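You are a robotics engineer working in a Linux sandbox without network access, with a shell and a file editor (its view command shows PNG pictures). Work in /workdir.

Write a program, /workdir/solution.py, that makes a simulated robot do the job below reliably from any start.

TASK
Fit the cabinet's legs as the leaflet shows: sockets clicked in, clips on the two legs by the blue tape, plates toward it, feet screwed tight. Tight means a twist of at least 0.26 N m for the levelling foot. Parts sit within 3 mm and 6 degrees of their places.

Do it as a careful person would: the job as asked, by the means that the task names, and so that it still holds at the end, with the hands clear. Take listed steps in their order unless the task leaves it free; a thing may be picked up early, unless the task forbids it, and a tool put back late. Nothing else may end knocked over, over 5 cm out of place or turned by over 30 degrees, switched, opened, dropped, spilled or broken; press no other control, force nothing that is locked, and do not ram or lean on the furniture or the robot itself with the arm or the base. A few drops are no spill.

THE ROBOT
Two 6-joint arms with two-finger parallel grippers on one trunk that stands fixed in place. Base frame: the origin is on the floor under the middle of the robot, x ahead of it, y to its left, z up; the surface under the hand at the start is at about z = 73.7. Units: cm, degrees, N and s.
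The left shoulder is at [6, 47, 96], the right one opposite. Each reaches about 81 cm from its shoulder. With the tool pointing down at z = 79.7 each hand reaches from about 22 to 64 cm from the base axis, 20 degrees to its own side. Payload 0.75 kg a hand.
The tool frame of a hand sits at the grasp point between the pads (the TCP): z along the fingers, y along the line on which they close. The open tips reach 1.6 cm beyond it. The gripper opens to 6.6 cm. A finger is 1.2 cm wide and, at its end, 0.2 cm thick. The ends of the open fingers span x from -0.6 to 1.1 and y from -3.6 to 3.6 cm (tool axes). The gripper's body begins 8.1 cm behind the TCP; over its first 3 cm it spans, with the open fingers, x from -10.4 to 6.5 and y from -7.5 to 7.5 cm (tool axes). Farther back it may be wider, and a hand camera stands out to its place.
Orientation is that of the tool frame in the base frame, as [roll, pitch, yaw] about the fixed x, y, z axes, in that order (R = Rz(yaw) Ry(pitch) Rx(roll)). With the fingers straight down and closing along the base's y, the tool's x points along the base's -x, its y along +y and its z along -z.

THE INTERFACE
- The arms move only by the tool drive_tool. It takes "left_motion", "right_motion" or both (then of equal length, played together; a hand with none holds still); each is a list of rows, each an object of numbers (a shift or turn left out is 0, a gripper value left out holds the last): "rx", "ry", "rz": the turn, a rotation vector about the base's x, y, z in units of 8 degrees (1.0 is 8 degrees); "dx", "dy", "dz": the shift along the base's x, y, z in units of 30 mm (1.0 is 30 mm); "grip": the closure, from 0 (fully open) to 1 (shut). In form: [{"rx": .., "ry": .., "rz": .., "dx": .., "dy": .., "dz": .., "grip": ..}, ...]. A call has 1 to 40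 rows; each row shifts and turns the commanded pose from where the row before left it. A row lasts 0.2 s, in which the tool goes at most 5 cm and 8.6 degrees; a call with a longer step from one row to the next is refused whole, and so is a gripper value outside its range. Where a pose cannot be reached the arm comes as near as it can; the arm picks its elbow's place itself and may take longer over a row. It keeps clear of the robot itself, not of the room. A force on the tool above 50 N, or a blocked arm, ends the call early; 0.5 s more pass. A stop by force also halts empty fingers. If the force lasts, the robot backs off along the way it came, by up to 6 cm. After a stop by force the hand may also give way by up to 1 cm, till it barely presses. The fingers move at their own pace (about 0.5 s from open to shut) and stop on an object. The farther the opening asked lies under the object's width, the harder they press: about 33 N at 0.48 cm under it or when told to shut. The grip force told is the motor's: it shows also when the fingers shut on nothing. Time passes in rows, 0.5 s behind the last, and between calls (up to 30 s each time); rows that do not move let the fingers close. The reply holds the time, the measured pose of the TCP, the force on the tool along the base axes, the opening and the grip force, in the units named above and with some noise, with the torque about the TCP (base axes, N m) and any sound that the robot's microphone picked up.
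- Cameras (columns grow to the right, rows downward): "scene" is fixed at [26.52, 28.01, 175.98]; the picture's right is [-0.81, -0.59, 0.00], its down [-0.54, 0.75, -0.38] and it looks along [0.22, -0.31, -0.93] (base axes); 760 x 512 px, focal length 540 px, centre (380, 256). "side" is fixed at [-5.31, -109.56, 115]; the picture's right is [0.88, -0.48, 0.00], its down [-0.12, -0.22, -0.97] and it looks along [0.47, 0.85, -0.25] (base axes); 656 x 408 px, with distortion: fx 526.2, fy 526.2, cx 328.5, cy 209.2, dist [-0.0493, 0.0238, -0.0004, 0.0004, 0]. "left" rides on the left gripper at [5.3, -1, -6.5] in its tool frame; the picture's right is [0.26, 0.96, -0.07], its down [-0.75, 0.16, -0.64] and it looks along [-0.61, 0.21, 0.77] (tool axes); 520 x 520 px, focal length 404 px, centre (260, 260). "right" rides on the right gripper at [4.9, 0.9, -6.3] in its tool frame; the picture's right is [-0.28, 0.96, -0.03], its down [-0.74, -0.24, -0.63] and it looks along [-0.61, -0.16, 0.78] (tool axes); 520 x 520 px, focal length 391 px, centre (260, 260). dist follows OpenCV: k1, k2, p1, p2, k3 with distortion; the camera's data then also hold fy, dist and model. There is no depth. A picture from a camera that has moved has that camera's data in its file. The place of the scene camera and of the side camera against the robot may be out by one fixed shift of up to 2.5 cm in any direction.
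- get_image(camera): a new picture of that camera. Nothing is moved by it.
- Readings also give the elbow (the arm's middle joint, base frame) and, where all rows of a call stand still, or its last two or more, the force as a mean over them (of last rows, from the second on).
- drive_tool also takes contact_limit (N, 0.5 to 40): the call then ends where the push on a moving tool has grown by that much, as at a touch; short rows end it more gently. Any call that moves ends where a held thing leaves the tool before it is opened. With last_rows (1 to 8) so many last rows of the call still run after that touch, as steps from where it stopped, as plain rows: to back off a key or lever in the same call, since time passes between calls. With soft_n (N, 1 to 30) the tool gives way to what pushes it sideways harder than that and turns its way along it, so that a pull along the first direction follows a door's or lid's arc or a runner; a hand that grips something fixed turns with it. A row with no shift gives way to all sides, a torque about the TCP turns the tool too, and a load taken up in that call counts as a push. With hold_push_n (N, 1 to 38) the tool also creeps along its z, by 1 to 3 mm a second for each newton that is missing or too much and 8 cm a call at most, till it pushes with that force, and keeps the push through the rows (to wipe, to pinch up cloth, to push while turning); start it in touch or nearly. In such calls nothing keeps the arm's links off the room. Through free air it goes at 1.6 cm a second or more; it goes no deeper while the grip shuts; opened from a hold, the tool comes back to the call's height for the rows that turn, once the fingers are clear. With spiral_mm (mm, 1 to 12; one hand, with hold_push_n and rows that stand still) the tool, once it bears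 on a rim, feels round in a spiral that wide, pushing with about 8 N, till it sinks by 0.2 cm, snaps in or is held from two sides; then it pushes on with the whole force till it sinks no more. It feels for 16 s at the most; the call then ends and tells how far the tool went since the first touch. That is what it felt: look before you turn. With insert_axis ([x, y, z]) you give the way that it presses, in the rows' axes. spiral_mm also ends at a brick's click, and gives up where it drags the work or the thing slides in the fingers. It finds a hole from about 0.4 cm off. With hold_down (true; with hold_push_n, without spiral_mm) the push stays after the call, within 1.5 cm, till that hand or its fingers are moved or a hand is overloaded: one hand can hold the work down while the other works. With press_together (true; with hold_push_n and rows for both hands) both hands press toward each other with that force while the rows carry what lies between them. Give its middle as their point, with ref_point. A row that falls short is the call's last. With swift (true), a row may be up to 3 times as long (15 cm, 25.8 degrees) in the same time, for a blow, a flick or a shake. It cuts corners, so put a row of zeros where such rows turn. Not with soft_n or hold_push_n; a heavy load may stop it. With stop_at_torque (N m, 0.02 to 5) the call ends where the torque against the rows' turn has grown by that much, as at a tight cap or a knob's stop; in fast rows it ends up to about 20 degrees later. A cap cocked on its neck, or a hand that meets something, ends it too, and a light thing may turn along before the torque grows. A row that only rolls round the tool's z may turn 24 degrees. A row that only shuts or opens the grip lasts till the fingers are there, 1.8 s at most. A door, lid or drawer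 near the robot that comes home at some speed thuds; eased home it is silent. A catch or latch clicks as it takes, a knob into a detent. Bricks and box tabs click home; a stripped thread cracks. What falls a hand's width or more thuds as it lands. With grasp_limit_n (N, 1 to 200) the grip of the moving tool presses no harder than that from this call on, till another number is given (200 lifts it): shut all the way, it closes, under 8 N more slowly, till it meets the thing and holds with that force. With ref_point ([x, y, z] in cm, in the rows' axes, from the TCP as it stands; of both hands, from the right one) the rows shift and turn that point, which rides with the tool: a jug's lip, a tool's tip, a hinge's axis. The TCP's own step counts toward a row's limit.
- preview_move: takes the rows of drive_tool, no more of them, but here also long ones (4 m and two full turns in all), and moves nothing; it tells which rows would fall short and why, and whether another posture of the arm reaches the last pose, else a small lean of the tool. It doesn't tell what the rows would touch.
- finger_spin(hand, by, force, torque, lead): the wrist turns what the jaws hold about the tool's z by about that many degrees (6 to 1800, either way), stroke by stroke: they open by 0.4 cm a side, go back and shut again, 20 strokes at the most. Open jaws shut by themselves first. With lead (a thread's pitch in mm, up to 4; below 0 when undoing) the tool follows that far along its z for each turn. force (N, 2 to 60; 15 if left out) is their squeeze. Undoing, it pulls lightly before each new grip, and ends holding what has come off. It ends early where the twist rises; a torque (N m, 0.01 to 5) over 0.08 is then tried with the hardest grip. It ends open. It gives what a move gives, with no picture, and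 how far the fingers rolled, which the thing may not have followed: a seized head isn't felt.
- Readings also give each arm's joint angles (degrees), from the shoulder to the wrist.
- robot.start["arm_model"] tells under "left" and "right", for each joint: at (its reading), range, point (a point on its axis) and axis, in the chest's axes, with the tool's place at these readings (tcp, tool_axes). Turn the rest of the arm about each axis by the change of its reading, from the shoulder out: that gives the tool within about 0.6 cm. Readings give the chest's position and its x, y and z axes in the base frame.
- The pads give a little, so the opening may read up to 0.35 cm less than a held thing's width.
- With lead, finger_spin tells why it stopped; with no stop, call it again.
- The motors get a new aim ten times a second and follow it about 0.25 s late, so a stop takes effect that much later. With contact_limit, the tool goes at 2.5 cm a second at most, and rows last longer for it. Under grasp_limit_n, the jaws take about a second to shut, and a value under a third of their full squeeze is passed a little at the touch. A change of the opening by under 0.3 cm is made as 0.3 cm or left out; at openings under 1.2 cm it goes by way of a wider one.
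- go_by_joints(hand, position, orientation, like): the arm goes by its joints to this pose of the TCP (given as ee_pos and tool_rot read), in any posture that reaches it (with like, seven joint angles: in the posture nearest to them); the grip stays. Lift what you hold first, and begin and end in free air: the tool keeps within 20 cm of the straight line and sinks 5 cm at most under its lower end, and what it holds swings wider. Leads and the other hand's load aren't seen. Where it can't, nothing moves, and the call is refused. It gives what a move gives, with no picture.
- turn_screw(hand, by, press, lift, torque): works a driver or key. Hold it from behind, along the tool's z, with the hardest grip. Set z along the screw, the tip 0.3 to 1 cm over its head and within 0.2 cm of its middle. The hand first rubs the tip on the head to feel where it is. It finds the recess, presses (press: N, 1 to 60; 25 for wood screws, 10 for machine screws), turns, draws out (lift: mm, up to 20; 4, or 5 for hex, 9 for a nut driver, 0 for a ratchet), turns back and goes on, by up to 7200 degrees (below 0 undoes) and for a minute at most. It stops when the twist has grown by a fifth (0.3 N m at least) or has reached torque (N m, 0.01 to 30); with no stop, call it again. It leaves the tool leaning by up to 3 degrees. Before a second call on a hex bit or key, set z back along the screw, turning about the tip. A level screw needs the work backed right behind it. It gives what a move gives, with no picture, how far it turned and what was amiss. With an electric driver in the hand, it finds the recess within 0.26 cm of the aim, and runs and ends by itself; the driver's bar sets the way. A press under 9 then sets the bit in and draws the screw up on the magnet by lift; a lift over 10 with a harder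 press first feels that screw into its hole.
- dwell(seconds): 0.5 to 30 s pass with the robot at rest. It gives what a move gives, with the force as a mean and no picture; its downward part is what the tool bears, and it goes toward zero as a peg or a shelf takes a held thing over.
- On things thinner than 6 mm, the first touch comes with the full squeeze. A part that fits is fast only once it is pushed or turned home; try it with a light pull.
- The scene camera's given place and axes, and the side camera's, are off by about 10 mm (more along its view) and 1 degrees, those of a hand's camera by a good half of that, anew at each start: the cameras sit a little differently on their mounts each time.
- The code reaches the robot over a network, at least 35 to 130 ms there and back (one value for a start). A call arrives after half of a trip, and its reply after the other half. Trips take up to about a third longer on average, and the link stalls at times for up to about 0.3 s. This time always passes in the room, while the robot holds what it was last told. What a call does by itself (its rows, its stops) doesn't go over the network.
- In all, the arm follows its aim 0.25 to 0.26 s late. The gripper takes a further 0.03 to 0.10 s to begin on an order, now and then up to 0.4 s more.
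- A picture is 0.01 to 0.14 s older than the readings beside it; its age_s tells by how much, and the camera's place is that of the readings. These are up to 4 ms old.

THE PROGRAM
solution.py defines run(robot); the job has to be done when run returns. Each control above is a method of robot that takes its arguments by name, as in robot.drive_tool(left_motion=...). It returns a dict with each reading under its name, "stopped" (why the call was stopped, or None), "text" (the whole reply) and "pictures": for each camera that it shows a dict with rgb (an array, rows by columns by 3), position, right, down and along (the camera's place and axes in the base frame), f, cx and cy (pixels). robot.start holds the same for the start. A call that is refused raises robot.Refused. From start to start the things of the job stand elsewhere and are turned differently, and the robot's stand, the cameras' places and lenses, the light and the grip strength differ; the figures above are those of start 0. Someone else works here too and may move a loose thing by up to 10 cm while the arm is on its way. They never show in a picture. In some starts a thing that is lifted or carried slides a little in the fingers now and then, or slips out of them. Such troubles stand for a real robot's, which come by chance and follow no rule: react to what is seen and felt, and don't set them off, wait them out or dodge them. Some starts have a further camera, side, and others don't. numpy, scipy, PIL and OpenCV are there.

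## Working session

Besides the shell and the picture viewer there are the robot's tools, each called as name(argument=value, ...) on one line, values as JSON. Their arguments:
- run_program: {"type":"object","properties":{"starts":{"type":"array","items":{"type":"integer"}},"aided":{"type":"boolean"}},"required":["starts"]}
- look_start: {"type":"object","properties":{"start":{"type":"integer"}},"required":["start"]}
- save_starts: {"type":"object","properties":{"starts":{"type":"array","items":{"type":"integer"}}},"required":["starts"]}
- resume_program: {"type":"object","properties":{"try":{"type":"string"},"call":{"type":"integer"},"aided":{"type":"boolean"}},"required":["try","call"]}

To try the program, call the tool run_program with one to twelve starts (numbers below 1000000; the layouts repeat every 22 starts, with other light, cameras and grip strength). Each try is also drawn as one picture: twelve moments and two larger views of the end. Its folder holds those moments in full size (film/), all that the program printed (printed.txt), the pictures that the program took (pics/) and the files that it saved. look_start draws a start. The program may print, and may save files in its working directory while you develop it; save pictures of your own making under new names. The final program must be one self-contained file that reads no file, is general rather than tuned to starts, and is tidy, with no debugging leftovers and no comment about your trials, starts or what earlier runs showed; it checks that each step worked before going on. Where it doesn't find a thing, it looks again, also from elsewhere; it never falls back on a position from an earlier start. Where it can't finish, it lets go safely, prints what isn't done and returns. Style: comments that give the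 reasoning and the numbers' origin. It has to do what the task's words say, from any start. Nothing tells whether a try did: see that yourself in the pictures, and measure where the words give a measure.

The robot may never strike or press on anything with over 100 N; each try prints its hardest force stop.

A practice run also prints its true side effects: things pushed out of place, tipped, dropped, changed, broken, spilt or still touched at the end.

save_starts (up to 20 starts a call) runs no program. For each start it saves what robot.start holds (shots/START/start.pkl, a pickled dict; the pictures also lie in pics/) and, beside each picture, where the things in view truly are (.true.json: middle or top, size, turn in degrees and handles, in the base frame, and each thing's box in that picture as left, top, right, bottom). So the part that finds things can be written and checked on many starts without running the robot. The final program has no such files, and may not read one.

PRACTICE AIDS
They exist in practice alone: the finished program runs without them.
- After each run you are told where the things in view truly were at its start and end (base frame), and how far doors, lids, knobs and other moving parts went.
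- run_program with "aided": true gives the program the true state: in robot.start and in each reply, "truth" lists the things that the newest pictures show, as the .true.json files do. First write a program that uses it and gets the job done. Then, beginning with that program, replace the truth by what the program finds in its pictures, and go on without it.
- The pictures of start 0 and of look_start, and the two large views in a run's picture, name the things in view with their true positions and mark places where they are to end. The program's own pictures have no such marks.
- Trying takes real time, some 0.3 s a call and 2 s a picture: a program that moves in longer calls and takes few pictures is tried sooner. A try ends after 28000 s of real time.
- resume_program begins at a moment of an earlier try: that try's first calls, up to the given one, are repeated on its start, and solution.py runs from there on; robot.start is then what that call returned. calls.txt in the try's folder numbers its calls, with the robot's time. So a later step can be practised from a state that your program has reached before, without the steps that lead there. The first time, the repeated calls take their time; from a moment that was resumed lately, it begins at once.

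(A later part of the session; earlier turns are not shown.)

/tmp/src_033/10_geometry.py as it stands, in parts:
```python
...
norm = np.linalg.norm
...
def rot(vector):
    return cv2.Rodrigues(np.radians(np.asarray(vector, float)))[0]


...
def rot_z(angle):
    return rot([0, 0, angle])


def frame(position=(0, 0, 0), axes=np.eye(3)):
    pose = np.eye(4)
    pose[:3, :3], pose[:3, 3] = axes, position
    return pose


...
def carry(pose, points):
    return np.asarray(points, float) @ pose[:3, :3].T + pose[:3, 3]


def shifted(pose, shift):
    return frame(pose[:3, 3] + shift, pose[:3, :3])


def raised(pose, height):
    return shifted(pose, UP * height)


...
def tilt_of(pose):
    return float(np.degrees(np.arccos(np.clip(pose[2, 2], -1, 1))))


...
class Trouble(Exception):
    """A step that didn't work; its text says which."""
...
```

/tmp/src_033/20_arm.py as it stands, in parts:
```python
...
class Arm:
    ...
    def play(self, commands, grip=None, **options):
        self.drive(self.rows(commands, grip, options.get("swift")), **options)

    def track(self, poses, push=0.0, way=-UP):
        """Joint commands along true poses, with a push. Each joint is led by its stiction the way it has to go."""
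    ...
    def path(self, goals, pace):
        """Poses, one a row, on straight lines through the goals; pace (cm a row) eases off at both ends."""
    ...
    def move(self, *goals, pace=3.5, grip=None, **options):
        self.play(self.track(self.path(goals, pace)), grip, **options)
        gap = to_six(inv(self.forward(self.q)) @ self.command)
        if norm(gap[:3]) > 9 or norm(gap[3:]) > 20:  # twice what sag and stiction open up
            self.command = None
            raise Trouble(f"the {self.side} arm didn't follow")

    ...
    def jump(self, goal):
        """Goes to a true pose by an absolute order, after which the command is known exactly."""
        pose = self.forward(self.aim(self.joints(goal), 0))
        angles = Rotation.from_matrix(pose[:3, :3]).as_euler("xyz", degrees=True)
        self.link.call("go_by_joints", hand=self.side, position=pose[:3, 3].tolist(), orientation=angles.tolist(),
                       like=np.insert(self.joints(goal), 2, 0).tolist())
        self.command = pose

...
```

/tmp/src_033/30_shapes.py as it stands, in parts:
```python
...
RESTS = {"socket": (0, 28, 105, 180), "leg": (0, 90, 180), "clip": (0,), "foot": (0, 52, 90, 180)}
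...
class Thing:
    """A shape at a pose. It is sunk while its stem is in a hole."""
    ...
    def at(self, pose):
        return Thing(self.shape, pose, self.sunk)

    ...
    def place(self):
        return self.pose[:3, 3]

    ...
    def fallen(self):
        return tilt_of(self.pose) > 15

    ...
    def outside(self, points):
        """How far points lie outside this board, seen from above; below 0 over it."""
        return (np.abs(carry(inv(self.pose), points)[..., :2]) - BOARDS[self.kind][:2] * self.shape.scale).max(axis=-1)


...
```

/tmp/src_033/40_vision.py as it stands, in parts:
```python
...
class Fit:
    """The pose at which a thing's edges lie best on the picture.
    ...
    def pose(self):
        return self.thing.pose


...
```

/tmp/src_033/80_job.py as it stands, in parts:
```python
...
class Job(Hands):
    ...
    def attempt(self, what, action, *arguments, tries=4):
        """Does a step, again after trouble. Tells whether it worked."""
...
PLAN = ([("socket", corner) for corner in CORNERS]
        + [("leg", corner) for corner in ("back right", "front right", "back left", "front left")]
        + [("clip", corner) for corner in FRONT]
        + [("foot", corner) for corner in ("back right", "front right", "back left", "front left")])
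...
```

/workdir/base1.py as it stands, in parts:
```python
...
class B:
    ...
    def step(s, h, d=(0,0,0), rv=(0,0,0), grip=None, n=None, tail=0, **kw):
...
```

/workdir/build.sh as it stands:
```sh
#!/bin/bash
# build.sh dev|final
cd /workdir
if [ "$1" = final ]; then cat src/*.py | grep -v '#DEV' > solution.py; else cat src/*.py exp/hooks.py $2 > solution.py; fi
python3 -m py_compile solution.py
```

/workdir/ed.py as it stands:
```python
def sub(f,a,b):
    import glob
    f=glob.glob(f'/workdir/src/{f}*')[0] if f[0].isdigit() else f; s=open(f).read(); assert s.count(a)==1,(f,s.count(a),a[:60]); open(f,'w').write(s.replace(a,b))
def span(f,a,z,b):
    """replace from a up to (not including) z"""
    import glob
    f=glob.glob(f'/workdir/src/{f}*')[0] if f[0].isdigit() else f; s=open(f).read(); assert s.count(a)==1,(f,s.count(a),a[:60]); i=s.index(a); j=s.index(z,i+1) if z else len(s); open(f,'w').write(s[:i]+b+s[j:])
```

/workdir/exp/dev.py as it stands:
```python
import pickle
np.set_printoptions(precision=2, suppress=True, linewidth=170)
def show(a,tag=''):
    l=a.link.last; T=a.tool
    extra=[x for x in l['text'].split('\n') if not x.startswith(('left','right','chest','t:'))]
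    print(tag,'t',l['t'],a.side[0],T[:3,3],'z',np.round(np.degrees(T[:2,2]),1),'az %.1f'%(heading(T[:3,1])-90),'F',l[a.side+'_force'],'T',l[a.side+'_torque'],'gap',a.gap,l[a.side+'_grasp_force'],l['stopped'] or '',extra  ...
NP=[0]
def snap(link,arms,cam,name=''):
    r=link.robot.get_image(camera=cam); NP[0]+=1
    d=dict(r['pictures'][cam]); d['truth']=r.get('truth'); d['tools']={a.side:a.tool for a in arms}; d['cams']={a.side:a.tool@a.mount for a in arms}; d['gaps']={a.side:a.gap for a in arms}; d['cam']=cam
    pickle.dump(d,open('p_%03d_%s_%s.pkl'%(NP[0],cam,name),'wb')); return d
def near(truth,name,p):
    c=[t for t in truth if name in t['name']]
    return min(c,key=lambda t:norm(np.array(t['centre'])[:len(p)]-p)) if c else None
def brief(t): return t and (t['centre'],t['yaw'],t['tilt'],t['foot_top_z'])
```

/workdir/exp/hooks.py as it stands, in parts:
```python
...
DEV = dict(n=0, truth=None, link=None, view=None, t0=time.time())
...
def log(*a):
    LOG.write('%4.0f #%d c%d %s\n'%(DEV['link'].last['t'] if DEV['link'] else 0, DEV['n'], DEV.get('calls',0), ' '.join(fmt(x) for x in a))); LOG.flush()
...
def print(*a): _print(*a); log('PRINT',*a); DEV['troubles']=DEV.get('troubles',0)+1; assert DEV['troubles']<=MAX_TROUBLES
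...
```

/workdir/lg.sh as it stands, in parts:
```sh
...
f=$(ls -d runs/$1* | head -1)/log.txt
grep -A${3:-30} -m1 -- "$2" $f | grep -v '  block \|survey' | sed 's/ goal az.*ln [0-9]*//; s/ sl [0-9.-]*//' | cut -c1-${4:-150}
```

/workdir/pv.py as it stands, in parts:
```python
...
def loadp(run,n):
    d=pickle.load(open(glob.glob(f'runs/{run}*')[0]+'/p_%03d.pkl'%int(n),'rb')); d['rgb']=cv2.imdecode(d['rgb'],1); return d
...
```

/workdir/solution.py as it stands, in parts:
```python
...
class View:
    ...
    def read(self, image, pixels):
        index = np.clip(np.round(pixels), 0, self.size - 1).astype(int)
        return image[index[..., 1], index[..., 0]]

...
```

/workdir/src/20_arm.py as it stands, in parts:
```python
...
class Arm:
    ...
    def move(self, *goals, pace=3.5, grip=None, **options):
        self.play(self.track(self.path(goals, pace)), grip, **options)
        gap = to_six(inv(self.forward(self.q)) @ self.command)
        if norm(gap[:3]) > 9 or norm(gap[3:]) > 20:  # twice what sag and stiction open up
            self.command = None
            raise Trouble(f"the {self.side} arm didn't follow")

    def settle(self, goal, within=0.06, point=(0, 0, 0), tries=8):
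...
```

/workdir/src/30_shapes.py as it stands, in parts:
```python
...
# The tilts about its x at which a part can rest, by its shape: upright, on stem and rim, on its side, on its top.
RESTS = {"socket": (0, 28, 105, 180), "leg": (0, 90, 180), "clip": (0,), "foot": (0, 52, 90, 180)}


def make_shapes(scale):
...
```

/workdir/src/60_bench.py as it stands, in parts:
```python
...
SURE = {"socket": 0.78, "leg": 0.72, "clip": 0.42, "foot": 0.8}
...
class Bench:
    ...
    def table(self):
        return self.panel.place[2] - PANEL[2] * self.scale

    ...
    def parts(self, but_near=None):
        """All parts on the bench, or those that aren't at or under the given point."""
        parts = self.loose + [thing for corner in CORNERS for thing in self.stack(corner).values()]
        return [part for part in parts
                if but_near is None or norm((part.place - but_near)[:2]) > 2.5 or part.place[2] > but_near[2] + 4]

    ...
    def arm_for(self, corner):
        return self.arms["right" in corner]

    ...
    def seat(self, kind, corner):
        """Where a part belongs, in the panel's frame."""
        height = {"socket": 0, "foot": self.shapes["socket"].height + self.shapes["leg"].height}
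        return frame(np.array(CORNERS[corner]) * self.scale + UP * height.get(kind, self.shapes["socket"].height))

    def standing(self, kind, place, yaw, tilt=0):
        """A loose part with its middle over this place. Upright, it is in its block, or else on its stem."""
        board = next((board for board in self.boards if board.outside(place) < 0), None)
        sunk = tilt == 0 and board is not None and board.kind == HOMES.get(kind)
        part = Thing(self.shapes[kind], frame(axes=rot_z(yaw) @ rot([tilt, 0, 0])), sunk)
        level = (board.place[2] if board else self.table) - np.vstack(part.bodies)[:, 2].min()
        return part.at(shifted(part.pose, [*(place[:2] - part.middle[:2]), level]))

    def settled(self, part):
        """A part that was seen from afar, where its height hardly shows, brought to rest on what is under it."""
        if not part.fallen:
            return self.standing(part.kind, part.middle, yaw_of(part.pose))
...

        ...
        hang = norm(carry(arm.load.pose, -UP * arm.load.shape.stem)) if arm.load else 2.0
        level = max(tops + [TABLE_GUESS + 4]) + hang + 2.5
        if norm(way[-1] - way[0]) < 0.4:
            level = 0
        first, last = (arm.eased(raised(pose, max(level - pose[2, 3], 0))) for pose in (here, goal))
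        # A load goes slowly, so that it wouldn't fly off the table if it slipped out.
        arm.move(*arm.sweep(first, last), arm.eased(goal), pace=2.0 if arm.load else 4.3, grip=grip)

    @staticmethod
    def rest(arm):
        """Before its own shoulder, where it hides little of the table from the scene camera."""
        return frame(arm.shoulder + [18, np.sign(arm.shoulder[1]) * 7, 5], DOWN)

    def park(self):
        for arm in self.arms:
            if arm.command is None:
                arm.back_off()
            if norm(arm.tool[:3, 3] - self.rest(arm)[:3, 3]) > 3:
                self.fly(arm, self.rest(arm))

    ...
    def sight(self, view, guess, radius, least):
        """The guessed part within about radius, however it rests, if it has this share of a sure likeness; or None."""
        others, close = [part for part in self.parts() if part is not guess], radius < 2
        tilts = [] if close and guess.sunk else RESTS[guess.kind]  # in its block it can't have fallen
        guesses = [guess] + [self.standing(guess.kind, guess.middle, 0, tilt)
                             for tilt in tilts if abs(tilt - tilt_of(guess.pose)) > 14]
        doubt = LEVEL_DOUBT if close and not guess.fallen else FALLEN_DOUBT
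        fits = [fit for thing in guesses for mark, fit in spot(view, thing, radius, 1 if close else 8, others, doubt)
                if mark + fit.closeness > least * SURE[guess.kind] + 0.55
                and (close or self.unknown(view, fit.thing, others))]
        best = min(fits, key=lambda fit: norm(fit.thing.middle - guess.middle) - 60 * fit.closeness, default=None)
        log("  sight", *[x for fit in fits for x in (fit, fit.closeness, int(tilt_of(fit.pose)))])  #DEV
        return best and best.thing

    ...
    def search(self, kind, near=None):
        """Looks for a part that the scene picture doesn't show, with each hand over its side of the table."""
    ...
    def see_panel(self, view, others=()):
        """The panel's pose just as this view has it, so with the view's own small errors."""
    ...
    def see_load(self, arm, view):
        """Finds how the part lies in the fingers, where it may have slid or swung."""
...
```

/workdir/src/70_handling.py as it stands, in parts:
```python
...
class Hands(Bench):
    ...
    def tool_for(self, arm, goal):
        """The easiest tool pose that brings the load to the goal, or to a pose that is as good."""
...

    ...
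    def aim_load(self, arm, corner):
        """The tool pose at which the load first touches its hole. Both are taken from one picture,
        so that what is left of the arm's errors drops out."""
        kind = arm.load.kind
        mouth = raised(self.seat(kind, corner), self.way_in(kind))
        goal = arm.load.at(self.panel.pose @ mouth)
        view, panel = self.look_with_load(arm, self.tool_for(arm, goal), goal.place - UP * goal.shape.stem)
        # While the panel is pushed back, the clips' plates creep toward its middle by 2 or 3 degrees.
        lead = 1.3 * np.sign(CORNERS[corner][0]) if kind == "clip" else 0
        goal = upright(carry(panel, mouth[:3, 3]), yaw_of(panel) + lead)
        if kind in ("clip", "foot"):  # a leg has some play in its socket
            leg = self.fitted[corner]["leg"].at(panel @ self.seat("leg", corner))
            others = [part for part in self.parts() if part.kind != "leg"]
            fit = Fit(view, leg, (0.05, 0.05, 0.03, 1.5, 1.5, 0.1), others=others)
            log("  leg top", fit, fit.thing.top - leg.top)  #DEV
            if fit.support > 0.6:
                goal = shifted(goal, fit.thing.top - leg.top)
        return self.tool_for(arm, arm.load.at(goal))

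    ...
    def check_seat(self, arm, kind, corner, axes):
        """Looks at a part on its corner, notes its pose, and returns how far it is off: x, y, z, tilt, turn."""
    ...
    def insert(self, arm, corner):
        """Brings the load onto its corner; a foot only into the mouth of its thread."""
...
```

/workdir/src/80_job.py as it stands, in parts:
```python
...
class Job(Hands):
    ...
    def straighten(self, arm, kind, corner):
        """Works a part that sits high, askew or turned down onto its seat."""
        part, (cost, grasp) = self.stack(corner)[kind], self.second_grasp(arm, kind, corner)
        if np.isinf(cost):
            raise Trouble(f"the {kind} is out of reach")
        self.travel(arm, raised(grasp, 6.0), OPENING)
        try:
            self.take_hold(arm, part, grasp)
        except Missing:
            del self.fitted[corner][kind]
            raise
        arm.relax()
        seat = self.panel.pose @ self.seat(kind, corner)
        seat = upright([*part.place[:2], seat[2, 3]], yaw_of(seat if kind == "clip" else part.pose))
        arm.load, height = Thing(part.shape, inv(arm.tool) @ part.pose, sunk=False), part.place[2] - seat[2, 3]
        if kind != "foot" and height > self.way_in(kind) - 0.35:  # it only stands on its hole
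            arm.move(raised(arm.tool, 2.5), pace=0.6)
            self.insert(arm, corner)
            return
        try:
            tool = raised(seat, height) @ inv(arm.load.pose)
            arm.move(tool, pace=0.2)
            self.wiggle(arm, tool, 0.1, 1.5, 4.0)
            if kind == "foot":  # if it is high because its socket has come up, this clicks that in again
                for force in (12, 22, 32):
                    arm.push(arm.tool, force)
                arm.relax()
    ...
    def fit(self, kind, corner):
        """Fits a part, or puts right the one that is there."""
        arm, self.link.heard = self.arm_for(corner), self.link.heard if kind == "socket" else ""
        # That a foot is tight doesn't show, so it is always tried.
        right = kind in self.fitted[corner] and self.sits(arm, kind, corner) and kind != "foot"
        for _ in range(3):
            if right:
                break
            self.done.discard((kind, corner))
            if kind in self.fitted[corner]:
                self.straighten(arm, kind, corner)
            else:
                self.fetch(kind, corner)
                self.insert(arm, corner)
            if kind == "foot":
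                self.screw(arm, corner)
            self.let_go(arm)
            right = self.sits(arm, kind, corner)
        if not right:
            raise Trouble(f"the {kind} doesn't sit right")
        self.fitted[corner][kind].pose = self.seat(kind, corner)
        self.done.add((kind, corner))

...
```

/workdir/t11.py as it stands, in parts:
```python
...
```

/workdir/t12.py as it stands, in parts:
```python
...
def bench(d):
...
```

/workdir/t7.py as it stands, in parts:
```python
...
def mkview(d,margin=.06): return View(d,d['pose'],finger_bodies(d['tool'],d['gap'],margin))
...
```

```bash
cd /workdir && cat > /tmp/c1.py <<'E'
import sys; sys.path.insert(0,'/workdir')
from t12 import *
import re
from multiprocessing import Pool
dev.log=lambda *a:None
def job(f):
    run=f.split('/')[-2]; out=[]; step=None
    for l in open(f):
        m=re.search(r'== (front \w+) (\w+) \d',l)
        if '==' in l: step=m and (m[1],m[2])
        if step and step[1]=='foot' and 'leg top' in l:
            n=int(re.search(r'#(\d+)',l)[1]); d=loadp(run,n); b,arm=bench(d); v=mkview(d)
            b.see_load(arm,v); P=b.see_panel(v); c=step[0]
            if 'clip' not in b.fitted[c]: continue
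            clip=b.fitted[c]['clip'].at(P@b.seat('clip',c))
            fit=Fit(v,clip,(0.1,0.1,0.1,1,1,6),others=[p for p in b.parts() if p.kind!='clip'])
            out.append(('with',round(fit.support,2),fit.count,run,n))
        if step and step[1]=='clip' and 'leg top' in l:
            n=int(re.search(r'#(\d+)',l)[1]); d=loadp(run,n); b,arm=bench(d); v=mkview(d)
            b.see_load(arm,v); P=b.see_panel(v); c=step[0]
            clip=Thing(b.shapes['clip'],P@b.seat('clip',c))
            fit=Fit(v,clip,(0.1,0.1,0.1,1,1,6),others=[p for p in b.parts() if p.kind!='clip'])
            out.append(('without',round(fit.support,2),fit.count,run,n))
        if step and step[1]=='clip' and '  seat sup' in l:
            n=int(re.search(r'#(\d+)',l)[1]); d=loadp(run,n); b,arm=bench(d); v=mkview(d); c=step[0]
            if 'foot' in b.fitted[c] or 'clip' not in b.fitted[c]: continue
            b.look_at=lambda *a:v
            r=b.check_seat(arm,'leg',c,None)
            out.append(('leg',round(float(r[3]),1),round(float(r[2]),2),run,n))
    return out
if __name__=='__main__':
    R=sum(Pool(4).map(job,sorted(glob.glob('/workdir/runs/03[234]*/log.txt'))),[])
    for k in ('with','without'):
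        r=sorted(x[1:] for x in R if x[0]==k); print(k,len(r),r[:6] if k=='with' else r[-6:], np.percentile([x[1] for x in r],[0,10,50]))
    r=sorted(x[1:] for x in R if x[0]=='leg'); print('leg',len(r),r[-5:],sorted(x[1] for x in r)[-5:])
E
time python3 /tmp/c1.py
```

```text
with 71 [(0.58, 12, '034_start412', 70), (0.68, 53, '033_start343', 70), (0.7, 20, '034_start412', 80), (0.71, 45, '033_start332', 80), (0.71, 66, '032_start272', 95), (0.76, 45, '032_start275', 93)] [12. 32. 53.]
without 73 [(0.44, 36, '034_start412', 64), (0.47, 32, '034_start406', 64), (0.5, 26, '032_start284', 64), (0.53, 38, '032_start276', 64), (0.58, 38, '034_start416', 65), (0.7, 20, '032_start283', 64)] [ 4.  20.6 43. ]
leg 74 [(1.1, 0.12, '033_start339', 65), (1.2, 0.08, '034_start412', 65), (1.4, 0.03, '034_start401', 64), (1.4, 0.15, '034_start413', 60), (1.5, 0.03, '034_start404', 66)] [0.1, 0.1, 0.12, 0.13, 0.15]
real	0m47.213s
user	1m30.605s
sys	0m1.139s
```

```bash
cd /workdir && python3 - <<'E'
from ed import *
span('70','''        if kind in ("clip", "foot"):  # a leg has some play in its socket''','''    @staticmethod
    def sunk_by''','''        if kind == "foot" and "clip" in self.fitted[corner]:
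            self.sway(view, panel, "clip", corner)
        if kind in ("clip", "foot"):
            goal = shifted(goal, self.sway(view, panel, "leg", corner))
        return self.tool_for(arm, arm.load.at(goal))

    def sway(self, view, panel, kind, corner):
        """Checks that a leg or clip, which only stands in its place, is still there; gives how far its top is off."""
        part = self.fitted[corner][kind].at(panel @ self.seat(kind, corner))
        others = [other for other in self.parts() if other.kind != kind]
        fit = Fit(view, part, (0.05, 0.05, 0.03, 1.5, 1.5, 6.0 if kind == "clip" else 0.1), others=others)
        log(" ", kind, "top", fit, fit.thing.top - part.top)  #DEV
        if fit.support > 0.6:
            return fit.thing.top - part.top
        if not self.setbacks:  # after a setback, it has just had a look of its own
            raise Trouble(f"the {kind} isn't to be seen in its place")
        return np.zeros(3)

''')
sub('80','''        arm, self.link.heard = self.arm_for(corner), self.link.heard if kind == "socket" else ""
''','''        if self.setbacks and kind not in self.fitted[corner]:  # someone may have moved the loose parts under it
            for under in ("leg", "clip"):
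                if (under, corner) in PLAN[:PLAN.index((kind, corner))]:
                    self.fit(under, corner)
        arm, self.link.heard = self.arm_for(corner), self.link.heard if kind == "socket" else ""
''')
sub('80','''            arm.move(raised(arm.tool, 2.5), pace=0.6)
            self.insert(arm, corner)
''','''            del self.fitted[corner][kind]
            arm.move(raised(arm.tool, 2.5), pace=0.6)
            self.insert(arm, corner)
''')
sub('20','''        self.play(self.track(self.path(goals, pace)), grip, **options)
''','''        try:
            self.play(self.track(self.path(goals, pace)), grip, **options)
        except Stopped:
            self.failures.append(goals[-1])
            raise
''')
E
cat > /tmp/main1.py <<'E'
def run(robot):
    job = Job(robot)
    for arm in job.arms: arm.jump(arm.tool)
    print(job.attempt("back right foot", job.fit, "foot", "back right", tries=6))
    job.park()
E
tail -25 exp/hooks.py | cut -c1-200; python3 mkresume.py 034_start402 499 /tmp/main1.py
```

```text
            if c: self.fitted[c[0]][kind]=t.at(local)
            else: self.loose.append(t)
    self.done=STATE.get('done') or {(k,c) for c in CORNERS for k in self.fitted[c]}
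    for a in self.arms: a.jump(a.tool)
    if Job.work is _work0: self.work=self.assemble
_work0=Job.work
_attempt=Job.attempt
def _attempt2(self,*a,**k):
    if self.edge is not None:
        s=dict(self.link.robot.start); s.pop('truth',0); s['pictures']={k:dict(p,rgb=np.shape(p['rgb'])) for k,p in s['pictures'].items()}
        pickle.dump(dict(start=s,scale=self.scale,scene_pose=self.scene_pose,done=self.done,home=getattr(self,'home',None),edge=self.edge,arms=[(a.zero,a.base,a.mount,a.trim) for a in self.arms],
          things=[(t.kind,t.pose,t.sunk) for t in self.boards+self.parts()]),open('s_%d.pkl'%DEV.get('calls',0),'wb'))
    return _attempt(self,*a,**k)
Job.attempt=_attempt2
Job.__init__=_init2
_print=print
def print(*a): _print(*a); log('PRINT',*a); DEV['troubles']=DEV.get('troubles',0)+1; assert DEV['troubles']<=MAX_TROUBLES
MAX_TROUBLES=14
_run=run
def run(robot):
    try: _run(robot)
    except AssertionError: pass
    except Exception:
        import traceback; log(traceback.format_exc()); _print('CRASH')
    finally: _flush(); log('real',time.time()-DEV['t0'],'cpu',time.process_time())
```

resume_program(try="034_start402", call=499, aided=true)

```text
start 402: the program ran to its end; ended at 1998 s after 436 calls; force stops 0; side effects: none; picture: runs/038_start402/film.png
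truly, at the start (base frame, cm): cabinet floor panel middle [50.7, 6.6, 74.8], turned -89.0 degrees; cabinet leg middle [38.3, -23.8, 78.8], turned 87.0 degrees; kick board clip middle [38.3, 42.6, 74.8], turned -29.0 degrees; cabinet leg middle [46.3, -24.3, 78.8], turned 1.0 degrees; kick board clip middle [46.9, 37.9, 74.8], turned -101.0 degrees; cabinet leg middle [54.3, -24.8, 78.8], turned -98.0 degrees; cabinet leg middle [62.4, -25.3, 78.8], turned 172.0 degrees; leg socket middle [63.1, 47.8, 76.4], turned -112.0 degrees; levelling foot middle [37.8, -31.7, 75.9], turned 57.0 degrees; leg socket middle [59.8, 39.7, 76.4], turned -112.0 degrees; levelling foot middle [45.8, -32.2, 75.9], turned 96.0 degrees; leg socket middle [71.2, 44.4, 76.4], turned -112.0 degrees; levelling foot middle [53.9, -32.7, 75.9], turned 51.0 degrees; leg socket middle [67.8, 36.4, 76.4], turned -112.0 degrees; levelling foot middle [61.9, -33.2, 75.9], turned -23.0 degrees; leg block middle [50.1, -28.6, 75.0], turned -93.0 degrees
truly, at the end (base frame, cm): cabinet floor panel middle [43.6, 4.7, 74.8], turned -101.0 degrees; cabinet leg middle [49.6, -9.8, 81.0], turned -10.0 degrees; kick board clip middle [32.2, -6.4, 79.1], turned -98.0 degrees; cabinet leg middle [32.5, -6.5, 81.0], turned -11.0 degrees; kick board clip middle [37.1, 19.5, 79.1], turned -102.0 degrees; cabinet leg middle [37.5, 19.3, 81.0], turned -101.0 degrees; cabinet leg middle [54.7, 16.0, 81.0], turned -101.0 degrees; leg socket middle [54.6, 15.9, 76.4], turned -101.0 degrees; levelling foot middle [37.5, -31.9, 75.9], turned 57.0 degrees; leg socket middle [37.5, 19.2, 76.4], turned -101.0 degrees; levelling foot middle [42.4, -2.3, 77.3], turned 128.0 degrees; leg socket middle [32.5, -6.5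, 76.4], turned -101.0 degrees; levelling foot middle [49.6, -9.8, 85.5], turned 122.0 degrees; leg socket middle [49.6, -9.8, 76.4], turned -101.0 degrees; levelling foot middle [61.6, -33.2, 75.9], turned -22.0 degrees
back right foot: the leg isn't to be seen in its place
back right foot: the fingers missed the leg
back right foot: no loose leg is to be seen
back right foot: no loose leg is to be seen
True
```

```bash
cd /workdir && grep -v "sight$\| None$\|  block \|survey\|panel sup\|stroke\|down \|press" runs/038_start402/log.txt | sed 's/ goal az.*ln [0-9]*//; s/ sl [0-9.-]*//' | cut -c1-150 | sed -n 8,48p; sed -n '/^def spot/,/^def /p' src/45_finding.py | head -50
```

```text
 762 #2 c16   leg top sup 0.08/72 [-0.10 -0.06 -0.00]
 762 #2 c16 PRINT back right foot: the leg isn't to be seen in its place
 762 #2 c16 == back right foot 1
 784 #4 c27   load sup 0.93/139 [0.01 -0.00 -0.03 0.13 0.12 0.28] foot[40.30 0.08 86.05] y140 t0.3 (err[0.30 0.58 0.05] y0 T0)
 797 #5 c38   seat sup 0.11/82 [-0.06 -0.23 -0.15 1.09 -0.42 0.20] leg[49.96 -8.93 78.08] y-100 t1.2 (err[9.51 5.90 4.05] y30 T109)
 803 #5 c42   round r[50.13 -9.09 82.58] az 40 ln 8 Fz -0 Tz -0.09 gap 5.16 off[-0.00 -0.03 0.10]
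 806 #5 c44 PRINT back right foot: the fingers missed the leg
 806 #5 c44 == back right foot 2
1007 #17 c78   sight sup 0.72/25 0.66 89 sup 0.68/19 0.65 179
1007 #17 c78   search [63.00 -47.00 96.00] leg[74.76 -61.41 81.70] y-42 t179.8 (err[34.35 -46.62 2.13] y-2 T109)
1054 #21 c86   sight sup 0.78/50 0.65 89 sup 0.68/76 0.51 90
1054 #21 c86   search [35.00 -27.00 96.00] leg[41.26 -17.37 74.78] y-11 t90.0 (err[1.38 0.15 -2.02] y29 T109)
1072 #23 c90   sight sup 0.91/64 0.70 90
1072 #23 c90   search [36.00 -5.00 96.00] leg[41.35 -11.53 77.03] y169 t90.0 (err[0.41 0.55 0.23] y29 T109)
1088 #25 c94 PRINT back right foot: no loose leg is to be seen
1088 #25 c94 == back right foot 3
1261 #37 c127   sight sup 0.65/26 0.65 90 sup 0.70/23 0.66 90 sup 0.71/21 0.69 179 sup 0.93/15 0.85 179
1261 #37 c127   search [63.00 -47.00 96.00] leg[74.73 -61.12 80.70] y-35 t179.8 (err[34.32 -46.33 1.13] y5 T109)
1299 #41 c135   sight sup 0.77/56 0.62 89
1299 #41 c135   search [35.00 -27.00 96.00] leg[41.13 -17.42 75.09] y-11 t89.8 (err[1.25 0.10 -1.70] y29 T109)
1313 #43 c139   sight sup 0.72/72 0.59 90
1313 #43 c139   search [36.00 -5.00 96.00] leg[41.33 -11.49 76.89] y171 t90.3 (err[0.49 0.58 0.07] y31 T109)
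1328 #45 c143 PRINT back right foot: no loose leg is to be seen
1328 #45 c143 == back right foot 4
1503 #57 c176   sight sup 0.93/15 0.90 0 sup 0.74/23 0.66 90 sup 0.78/18 0.72 179 sup 0.93/14 0.91 179
1503 #57 c176   search [63.00 -47.00 96.00] leg[76.31 -62.22 81.23] y87 t179.9 (err[35.90 -47.42 1.66] y37 T109)
1517 #59 c180   sight sup 0.69/58 0.62 90
1517 #59 c180   search [60.00 -27.00 96.00] leg[47.42 -16.69 76.46] y80 t90.2 (err[9.75 -2.35 -0.35] y30 T109)
1541 #62 c186   sight sup 0.84/55 0.54 89
1541 #62 c186   search [35.00 -27.00 96.00] leg[41.15 -17.56 75.11] y171 t89.9 (err[1.19 -0.03 -1.68] y31 T109)
1555 #64 c190   sight sup 0.82/68 0.61 90 sup 0.75/67 0.58 89
1555 #64 c190   search [36.00 -5.00 96.00] leg[41.36 -11.52 76.90] y171 t90.3 (err[0.52 0.54 0.09] y31 T109)
1566 #65 c192   sight sup 0.68/110 0.52 90
1566 #65 c192   search [36.00 -5.00 96.00] leg[40.87 -17.96 75.48] y173 t90.5 (err[0.80 -0.40 -1.34] y33 T109)
1566 #65 c192   righting leg[40.87 -17.96 75.48] y173 t90.5 (err[0.80 -0.40 -1.35] y33 T109) 59.60 right
1571 #67 c196   sight sup 0.66/79 0.47 90 sup 0.79/73 0.64 90
1571 #67 c196   look 30.00 [0.09 -0.04 -1.15] leg[40.96 -18.00 74.33] y-1 t90.8 (err[0.65 -0.43 -2.51] y39 T109)
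1590 #67 c203   round r[40.98 -14.10 76.28] az 88 ln 12 Fz -2 Tz -0.01 gap 5.08 off[-0.10 0.06 -0.11]
1595 #67 c206   lifted leg False r[41.04 -13.98 78.94] az 88 ln 12 Fz -5 Tz -0.11 gap 2.80 off[0.11 0.17 0.14]
1611 #67 c214   righting leg[40.50 4.47 77.22] y-91 t90.5 (err[5.12 11.01 -3.80] y10 T0) 9.35 left
1621 #68 c217   sight sup 0.89/95 0.69 90 sup 0.67/113 0.50 90
def spot(view, thing, radius, count=3, others=(), doubt=LEVEL_DOUBT):
    """Things of this kind and tilt, on this level, within about radius: (likeness, fit), the best first."""
    hidden, pixel = view.mask(view.cover), view.pixel_size(thing.place)
    blur, tile = blur_for(pixel), min(radius, max(3.0, 30 * pixel))
    # An outline changes with the side that it is seen from, so it is drawn anew for each tile.
    tiles = [thing.at(shifted(thing.pose, middle)) for middle in grid(radius + tile - 0.01, 2 * tile)]
    tiles = [t for t in tiles if WORK_AREA[0] - tile < t.place[0] < WORK_AREA[1] + tile
             and np.all(np.abs(view.project(t.middle) - view.centre) < view.size / 2 + 2 * tile / pixel)]
    turns = {"socket": range(-45, 45, 9), "clip": range(0, 360, 8), "foot": range(0, 22, 3)}.get(thing.kind, [0])
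    if thing.fallen:
        tiles = [t.at(turned(t.pose, t.middle, yaw)) for t in tiles for yaw in range(0, 360, 6)]
        turns = range(0, 180, 20) if thing.shape.period else turns
    found, poses = [], peaks(view, tiles, grid(tile + blur * pixel, 1.2 * blur * pixel), blur, hidden, count)
    if thing.fallen:  # its shadow may draw the search aside
        poses.append(thing.pose)
    for pose in poses:
        guesses = [thing.at(spun(pose, turn)) for turn in turns]
        pose = (peaks(view, guesses, grid(0.3, 0.1), blur, hidden, 1) or [pose])[0]
        fit = Fit(view, thing.at(pose), doubt, (10, 6, 4, 3) if pixel < 0.1 else (3, 2, 2),
                  [other for other in others if norm(other.place - pose[:3, 3]) > 3], frame(pose[:3, 3]))
        if fit.support > 0.55 and WORK_AREA[0] < fit.thing.place[0] < WORK_AREA[1]:
            found.append((likeness(view, fit.thing), fit))
    return sorted((pair for pair in found if pair[0] > 0.0), key=lambda pair: -pair[0])


def quarter_turns(seen, known):
```

```bash
cd /workdir && python3 - <<'E'
from ed import *
sub('30','''"clip": (0,), "foot": (0, 52, 90, 180)}
''','''"clip": (0,), "foot": (0, 52, 90, 180)}
PROPPED = {"leg": (70, 108)}  # and with one end on the table, the other on a board's edge
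''')
sub('60','''        board = next((board for board in self.boards if board.outside(place) < 0), None)
''','''        propped = any(abs(tilt - other) < 8 for other in PROPPED.get(kind, ()))
        board = next((board for board in self.boards if board.outside(place) < 0 and not propped), None)
''')
sub('60','''        tilts = [] if close and guess.sunk else RESTS[guess.kind]  # in its block it can't have fallen
''','''        # In its block, it can't have fallen.
        tilts = [] if close and guess.sunk else RESTS[guess.kind] + PROPPED.get(guess.kind, ())
''')
E
./build.sh dev; cat > /tmp/c2.py <<'E'
import sys; sys.path.insert(0,'/workdir')
from t12 import *
import re
from multiprocessing import Pool
dev.log=lambda *a:None
def job(a):
    run,n,l=a; d=loadp(run,n); b,arm=bench(d); v=mkview(d)
    m=re.search(r'leg\[(\S+) (\S+) (\S+)\] y(\S+) t(\S+)',l); x,y,z,yaw,t=map(float,m.groups())
    g=Thing(b.shapes['leg'],frame([x,y,z],rot_z(yaw)@rot([t,0,0])),False)
    b.loose=[p for p in b.loose if not(p.kind=='leg' and norm(p.middle-g.middle)<6 and not p.sunk)]
    far=norm(v.pose[:3,3]-g.middle)>31
    s=b.sight(v,b.settled(g),15 if far else 1.9,0.85 if far else 0.55)
    T=[t for t in d['truth'] or [] if t['name']=='cabinet leg']
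    if not T: return None
    T=min(T,key=lambda t:norm(t['centre']-g.middle))
    if norm(T['centre']-g.middle)>8: return None
    if not s: return run,n,far,'none',T['tilt']
    if far: s=b.settled(s)
    return run,n,bool(far),round(tilt_of(s.pose)),T['tilt'],np.round(carry(s.pose,[0,0,(s.shape.height-s.shape.stem)/2])-T['centre'],1).tolist()
if __name__=='__main__':
    A=[]
    for f in sorted(glob.glob('/workdir/runs/0[23]*/log.txt')):
        for l in open(f):
            if re.search(r'(look|search) .*leg\[.* t(8\d|9\d|10\d)\.',l):
                n=int(re.search(r'#(\d+)',l)[1]); A.append((f.split('/')[-2],n,l))
                if '038' in f and 'search' in l and n in (21,23,41,43): A.append((f.split('/')[-2],n+1,l))
    for r in Pool(4).map(job,A):
        if r: print(*r)
E
time python3 /tmp/c2.py
```

```text
025_start129 60 True 90 90 [-0.0, 0.4, 0.0]
025_start129 61 False 91 90 [0.0, 0.3, -0.3]
025_start129 62 False 91 90 [-0.2, 0.1, 0.0]
025_start129 73 True 90 90 [0.4, 1.5, -0.0]
025_start129 74 False 92 90 [-0.1, 0.0, -0.5]
025_start129 75 False 92 90 [-0.3, 0.1, -0.3]
025_start129 76 False 90 90 [-0.2, -0.0, 0.0]
025_start129 79 True 90 90 [-0.1, -0.1, 0.0]
025_start129 80 False 90 90 [-0.2, 0.3, -0.4]
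025_start129 81 False 92 90 [-0.1, 0.1, -0.5]
025_start129 83 False 92 90 [-0.1, 0.0, -0.3]
025_start129 85 False 92 90 [-0.1, 0.0, -0.2]
025_start129 87 False 92 90 [-0.1, -0.0, -0.2]
025_start129 89 False 92 90 [-0.1, 0.1, -0.2]
025_start131 55 True 90 90 [0.5, 0.3, -0.0]
025_start131 56 False 87 90 [0.5, 0.2, -0.6]
025_start131 57 False 87 90 [0.4, 0.1, -0.3]
025_start131 58 False 90 90 [0.3, -0.0, -0.0]
038_start402 21 True 108 109 [0.7, 0.7, -0.1]
038_start402 22 False none 109
038_start402 23 True 90 109 [0.4, 0.6, -1.4]
038_start402 24 False none 109
038_start402 41 True 108 109 [1.0, 1.0, -0.1]
038_start402 42 False none 109
038_start402 43 True 108 109 [0.6, 0.6, -0.1]
038_start402 44 False none 109
038_start402 62 True 108 109 [0.7, 0.6, -0.1]
038_start402 64 True 108 109 [0.7, 0.6, -0.1]
038_start402 65 False 109 109 [0.6, 0.6, -0.0]
038_start402 67 True none 109
038_start402 68 False 90 90 [0.2, 0.7, -0.0]
038_start402 69 False 89 90 [0.3, 0.7, -0.2]
038_start402 70 False 107 90 [3.0, 1.7, -0.4]
real	3m50.605s
user	7m8.984s
sys	0m0.768s
```

```bash
cd /workdir && grep "#6[89] \|#7[01] " runs/038_start402/log.txt | sed 's/ goal az.*ln [0-9]*//; s/ sl [0-9.-]*//' | grep "look\|round\|lifted\|load\|sight" | cut -c1-140; python3 mkresume.py 034_start402 499 /tmp/main1.py
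```

```text
1621 #68 c217   sight sup 0.89/95 0.69 90 sup 0.67/113 0.50 90
1621 #68 c217   look 12.50 [-6.75 0.48 -0.05] leg[33.75 4.95 77.17] y88 t90.1 (err[0.32 0.67 -0.03] y0 T90)
1624 #69 c219   sight sup 0.84/132 0.59 89 sup 0.86/132 0.60 89
1624 #69 c219   look 12.50 [-0.04 0.04 -0.20] leg[33.70 4.99 76.98] y89 t89.6 (err[0.27 0.71 -0.20] y1 T90)
1631 #69 c224   round l[37.38 4.86 77.95] az -1 ln 0 Fz -1 Tz 0.04 gap 5.12 off[0.03 -0.03 -0.00]
1635 #69 c227   lifted leg False l[37.43 4.81 80.75] az -1 ln 0 Fz -4 Tz 0.03 gap 2.96 off[0.08 -0.13 0.30]
1656 #70 c236   sight sup 0.92/113 0.82 89
1656 #70 c236   look 12.50 [0.29 -0.77 0.02] leg[50.88 7.69 77.19] y106 t89.9 (err[0.21 0.83 -0.01] y1 T90)
1661 #70 c239   round l[46.84 6.54 77.99] az 16 ln 40 Fz 4 Tz 0.06 gap 5.12 off[0.05 0.02 0.07]
1665 #70 c242   lifted leg False l[46.73 6.72 80.40] az 16 ln 40 Fz -6 Tz -0.01 gap 2.92 off[-0.13 0.17 -0.11]
1670 #71 c244   load sup 0.74/89 [-0.10 0.01 0.10 0.16 0.72 -2.14] leg[35.52 5.25 85.75] y-72 t0.8 (err[0.26 0.63 0.02] y34 T0)
```

resume_program(try="034_start402", call=499, aided=true)

```text
start 402: the program ran to its end; ended at 1669 s after 331 calls; force stops 0; side effects: none; picture: runs/039_start402/film.png
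truly, at the start (base frame, cm): cabinet floor panel middle [50.7, 6.6, 74.8], turned -89.0 degrees; cabinet leg middle [38.3, -23.8, 78.8], turned 87.0 degrees; kick board clip middle [38.3, 42.6, 74.8], turned -29.0 degrees; cabinet leg middle [46.3, -24.3, 78.8], turned 1.0 degrees; kick board clip middle [46.9, 37.9, 74.8], turned -101.0 degrees; cabinet leg middle [54.3, -24.8, 78.8], turned -98.0 degrees; cabinet leg middle [62.4, -25.3, 78.8], turned 172.0 degrees; leg socket middle [63.1, 47.8, 76.4], turned -112.0 degrees; levelling foot middle [37.8, -31.7, 75.9], turned 57.0 degrees; leg socket middle [59.8, 39.7, 76.4], turned -112.0 degrees; levelling foot middle [45.8, -32.2, 75.9], turned 96.0 degrees; leg socket middle [71.2, 44.4, 76.4], turned -112.0 degrees; levelling foot middle [53.9, -32.7, 75.9], turned 51.0 degrees; leg socket middle [67.8, 36.4, 76.4], turned -112.0 degrees; levelling foot middle [61.9, -33.2, 75.9], turned -23.0 degrees; leg block middle [50.1, -28.6, 75.0], turned -93.0 degrees
truly, at the end (base frame, cm): cabinet floor panel middle [43.6, 4.7, 74.8], turned -101.0 degrees; cabinet leg middle [49.7, -9.7, 81.0], turned -100.0 degrees; kick board clip middle [32.2, -6.4, 79.1], turned -98.0 degrees; cabinet leg middle [32.6, -6.5, 81.0], turned -11.0 degrees; kick board clip middle [37.1, 19.5, 79.1], turned -102.0 degrees; cabinet leg middle [37.4, 19.3, 81.0], turned -101.0 degrees; cabinet leg middle [54.6, 16.0, 81.0], turned -101.0 degrees; leg socket middle [54.6, 16.0, 76.4], turned -101.0 degrees; levelling foot middle [37.5, -31.9, 75.9], turned 57.0 degrees; leg socket middle [37.5, 19.2, 76.4], turned -101.0 degrees; levelling foot middle [42.4, -2.3, 77.3], turned 128.0 degrees; leg socket middle [32.6, -6.5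, 76.4], turned -101.0 degrees; levelling foot middle [49.7, -9.7, 85.5], turned 122.0 degrees; leg socket middle [49.7, -9.8, 76.4], turned -101.0 degrees; levelling foot middle [61.7, -33.2, 75.9], turned -22.0 degrees
back right foot: the leg isn't to be seen in its place
back right foot: the fingers missed the leg
True
```

```bash
cd /workdir && python3 - <<'E'
from ed import *
span('60','''    def standing(self, kind, place, yaw, tilt=0):''','''        sunk = tilt == 0''','''    def board_at(self, place):
        return next((board for board in self.boards if board.outside(place) < 0), None)

    @staticmethod
    def propped(kind, tilt):
        return any(abs(tilt - other) < 8 for other in PROPPED.get(kind, ()))

    def can_rest(self, part):
        """A part that seems propped up has to have its low end on the table."""
        low_end = min(part.place, part.top, key=lambda end: end[2])
        return not self.propped(part.kind, tilt_of(part.pose)) or self.board_at(low_end) is None

    def standing(self, kind, place, yaw, tilt=0):
        """A loose part with its middle over this place. Upright, it is in its block, or else on its stem."""
        board = None if self.propped(kind, tilt) else self.board_at(place)
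''')
sub('60','''                if mark + fit.closeness > least * SURE[guess.kind] + 0.55
''','''                if mark + fit.closeness > least * SURE[guess.kind] + 0.55 and self.can_rest(fit.thing)
''')
E
./build.sh dev; sed -i "s#runs/0\[23\]\*/log.txt#runs/03[89]*/log.txt#" /tmp/c2.py; python3 /tmp/c2.py | cut -c1-3,13- | tr '\n' ';'; echo; grep "look\|search.*leg\[\|righting" runs/039_start402/log.txt | cut -c1-130 | head -16; cp -r src /tmp/src_040
```

```text
038 21 True 108 109 [0.7, 0.7, -0.1];038 22 False none 109;038 23 True 90 109 [0.4, 0.6, -1.4];038 24 False none 109;038 41 True 108 109 [1.0, 1.0, -0.1];038 42 False none 109;038 43 True 108 109 [0.6, 0.6, -0.1];038 44 False none 109;038 62 True 108 109 [0.7, 0.6, -0.1];038 64 True 108 109 [0.7, 0.6, -0.1];038 65 False 109 109 [0.6, 0.6, -0.0];038 67 True none 109;038 68 False 90 90 [0.2, 0.7, -0.0];038 69 False 89 90 [0.3, 0.7, -0.2];038 70 False none 90;039 19 True none 109;039 21 True 109 109 [0.7, 0.7, -0.1];039 22 False none 109;039 23 False 110 109 [0.6, 0.9, -0.4];039 24 False none 90;039 25 False 92 90 [0.3, 0.8, -0.3];039 26 False none 90;
 746 #1 c7   look 12.50 [-0.25 -0.29 0.20] foot[46.39 -31.70 76.11] y108 t0.4 (err[0.79 0.60 0.11] y0 T0)
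1130 #17 c78   search [63.00 -47.00 96.00] leg[75.85 -62.19 81.27] y-133 t179.8 (err[35.44 -47.40 1.70] y-3 T109)
1162 #19 c82   search [60.00 -27.00 96.00] leg[45.75 -16.70 77.45] y-100 t90.0 (err[8.08 -2.37 0.64] y30 T109)
1197 #21 c86   search [46.00 -27.00 96.00] leg[41.16 -11.45 77.36] y-1 t108.3 (err[0.70 0.71 -0.30] y39 T109)
1229 #22 c88   search [46.00 -27.00 96.00] leg[41.08 -11.57 77.61] y-120 t108.3 (err[0.61 0.60 -0.06] y10 T109)
1229 #22 c88   righting leg[41.08 -11.57 77.60] y-2 t108.3 (err[0.61 0.60 -0.07] y38 T109) 52.85 right
1233 #23 c90   look 12.50 [-0.02 0.16 -0.13] leg[41.06 -11.42 77.47] y-9 t109.7 (err[0.57 0.78 -0.26] y31 T109)
1260 #23 c106   righting leg[39.82 5.97 77.16] y-61 t89.9 (err[4.80 11.12 -3.83] y40 T0) 47.88 left
1268 #24 c109   look 12.50 [0.05 0.26 -0.20] leg[39.88 6.24 76.96] y129 t91.9 (err[0.26 0.78 -0.33] y11 T90)
1294 #24 c124   righting leg[45.02 4.41 77.16] y-166 t89.7 (err[7.14 3.00 -0.02] y-14 T90) 49.11 left
1296 #25 c126   look 12.50 [0.19 0.06 -0.19] leg[45.21 4.48 76.97] y-166 t91.8 (err[0.32 0.76 -0.32] y-0 T90)
1320 #25 c142   righting leg[39.96 2.81 77.16] y-114 t89.6 (err[-6.77 -2.45 -0.02] y-38 T90) 8.63 left
1323 #26 c144   look 12.50 [-0.06 0.01 -0.04] leg[39.90 2.81 77.12] y65 t89.9 (err[0.29 0.59 -0.07] y1 T90)
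1355 #28 c164   look 12.50 [0.04 -0.11 0.01] leg[42.34 12.87 77.37] y149 t0.1 (err[0.15 0.77 -0.06] y-20 T0)
1384 #30 c181   look 12.50 [-0.02 0.07 0.00] leg[36.66 4.24 77.36] y146 t0.5 (err[0.34 0.62 -0.07] y1 T0)
1417 #33 c206   look 12.50 [0.04 -0.14 0.22] foot[54.48 -32.02 76.10] y108 t0.7 (err[0.88 0.78 0.10] y0 T0)
```

```bash
cd /workdir && cat > /tmp/c3.py <<'E'
import sys; sys.path.insert(0,'/workdir')
from t12 import *
dev.log=lambda *a:None
for run,n in (('038',70),('039',22),('039',23),('039',24),('039',26)):
    d=loadp(run,n); b,arm=bench(d); v=mkview(d)
    g=[p for p in b.loose if p.kind=='leg' and p.fallen]
    g=g[0] if g else b.settled(Thing(b.shapes['leg'],frame([41.16,-11.45,77.36],rot_z(-1)@rot([108.3,0,0])),False))
    s=b.sight(v,g,1.9,0.85 if n==22 else 0.55); print(run,n,s and (round(tilt_of(s.pose)),s.place))
E
python3 /tmp/c3.py; ./build.sh final; wc -l solution.py; awk 'length>120' solution.py | wc -l; python3 -m pyflakes solution.py 2>&1 | head; grep -n "log(\|DEV\|debug\|pickle\|open(" solution.py; sed -n 1,40p solution.py
```

```text
038 70 (90, array([50.88,  7.69, 77.19]))
039 22 (108, array([ 41.08, -11.57,  77.61]))
039 23 (110, array([ 41.06, -11.42,  77.47]))
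039 24 (92, array([39.88,  6.24, 76.96]))
039 26 (90, array([39.9 ,  2.81, 77.12]))
2253 solution.py
0
python3.13: No module named pyflakes
956:    logs, hidden, lines = np.log(view.sharp + BLACK), view.mask([corners], 4), []
"""Fits four legs to a cabinet's floor panel in the leaflet's order: sockets, legs, clips, feet.

1. Both hands look at the panel from many sides; that finds the arms' errors and the size of the kit.
2. Each part is found in the scene picture and again from close by, and picked. If the other hand has
   to fit it, it is stood on the panel for that hand.
3. One picture of the held part and its hole aims it; the last millimetre is felt for.
4. Each step is checked: a socket by its click, a leg and a clip by a look, a foot by its twist.
5. The back corners are out of reach, so the panel is drawn near for the work and pushed back after it.
"""

import contextlib
import functools
import itertools

import cv2
import numpy as np
from scipy.optimize import least_squares
from scipy.spatial.transform import Rotation

# ---------------------------------------------------------------------------
# Geometry. Poses are 4 x 4 matrices; lengths are in cm, angles in degrees.
# ---------------------------------------------------------------------------

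UP = np.array([0.0, 0.0, 1.0])
DOWN = np.diag([-1.0, 1.0, -1.0])  # the tool's axes with the fingers straight down
norm = np.linalg.norm
inv = np.linalg.inv


def rot(vector):
    return cv2.Rodrigues(np.radians(np.asarray(vector, float)))[0]


def rotvec(matrix):
    return np.degrees(Rotation.from_matrix(matrix[:3, :3]).as_rotvec())


def rot_y(angle):
    return rot([0, angle, 0])
```

```bash
cd /workdir && python3 - <<'E'
import ast,re
s=open('solution.py').read(); t=ast.parse(s)
names=[n.name for n in ast.walk(t) if isinstance(n,(ast.FunctionDef,ast.ClassDef))]
for n in t.body:
    if isinstance(n,ast.Assign): names+=[x.id for tg in n.targets for x in ast.walk(tg) if isinstance(x,ast.Name)]
    if isinstance(n,(ast.Import,ast.ImportFrom)): names+=[a.asname or a.name for a in n.names]
print('unused:',[n for n in set(names) if len(re.findall(r'\b'+n+r'\b',s))<2])
E
grep -h "#DEV" src/*.py | grep -v "log(" | cut -c1-140; grep -niE "start [0-9]|trial|earlier run|practice" solution.py; md5sum solution.py; cp solution.py /tmp/final_040.py
```

```text
unused: []
            self.debug = pixels, normals, offsets, found, misses, local  #DEV
            if (kind, corner) in self.done:  #DEV
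                continue  #DEV
48552d31812797f04fab11da0b282b6c  solution.py
```

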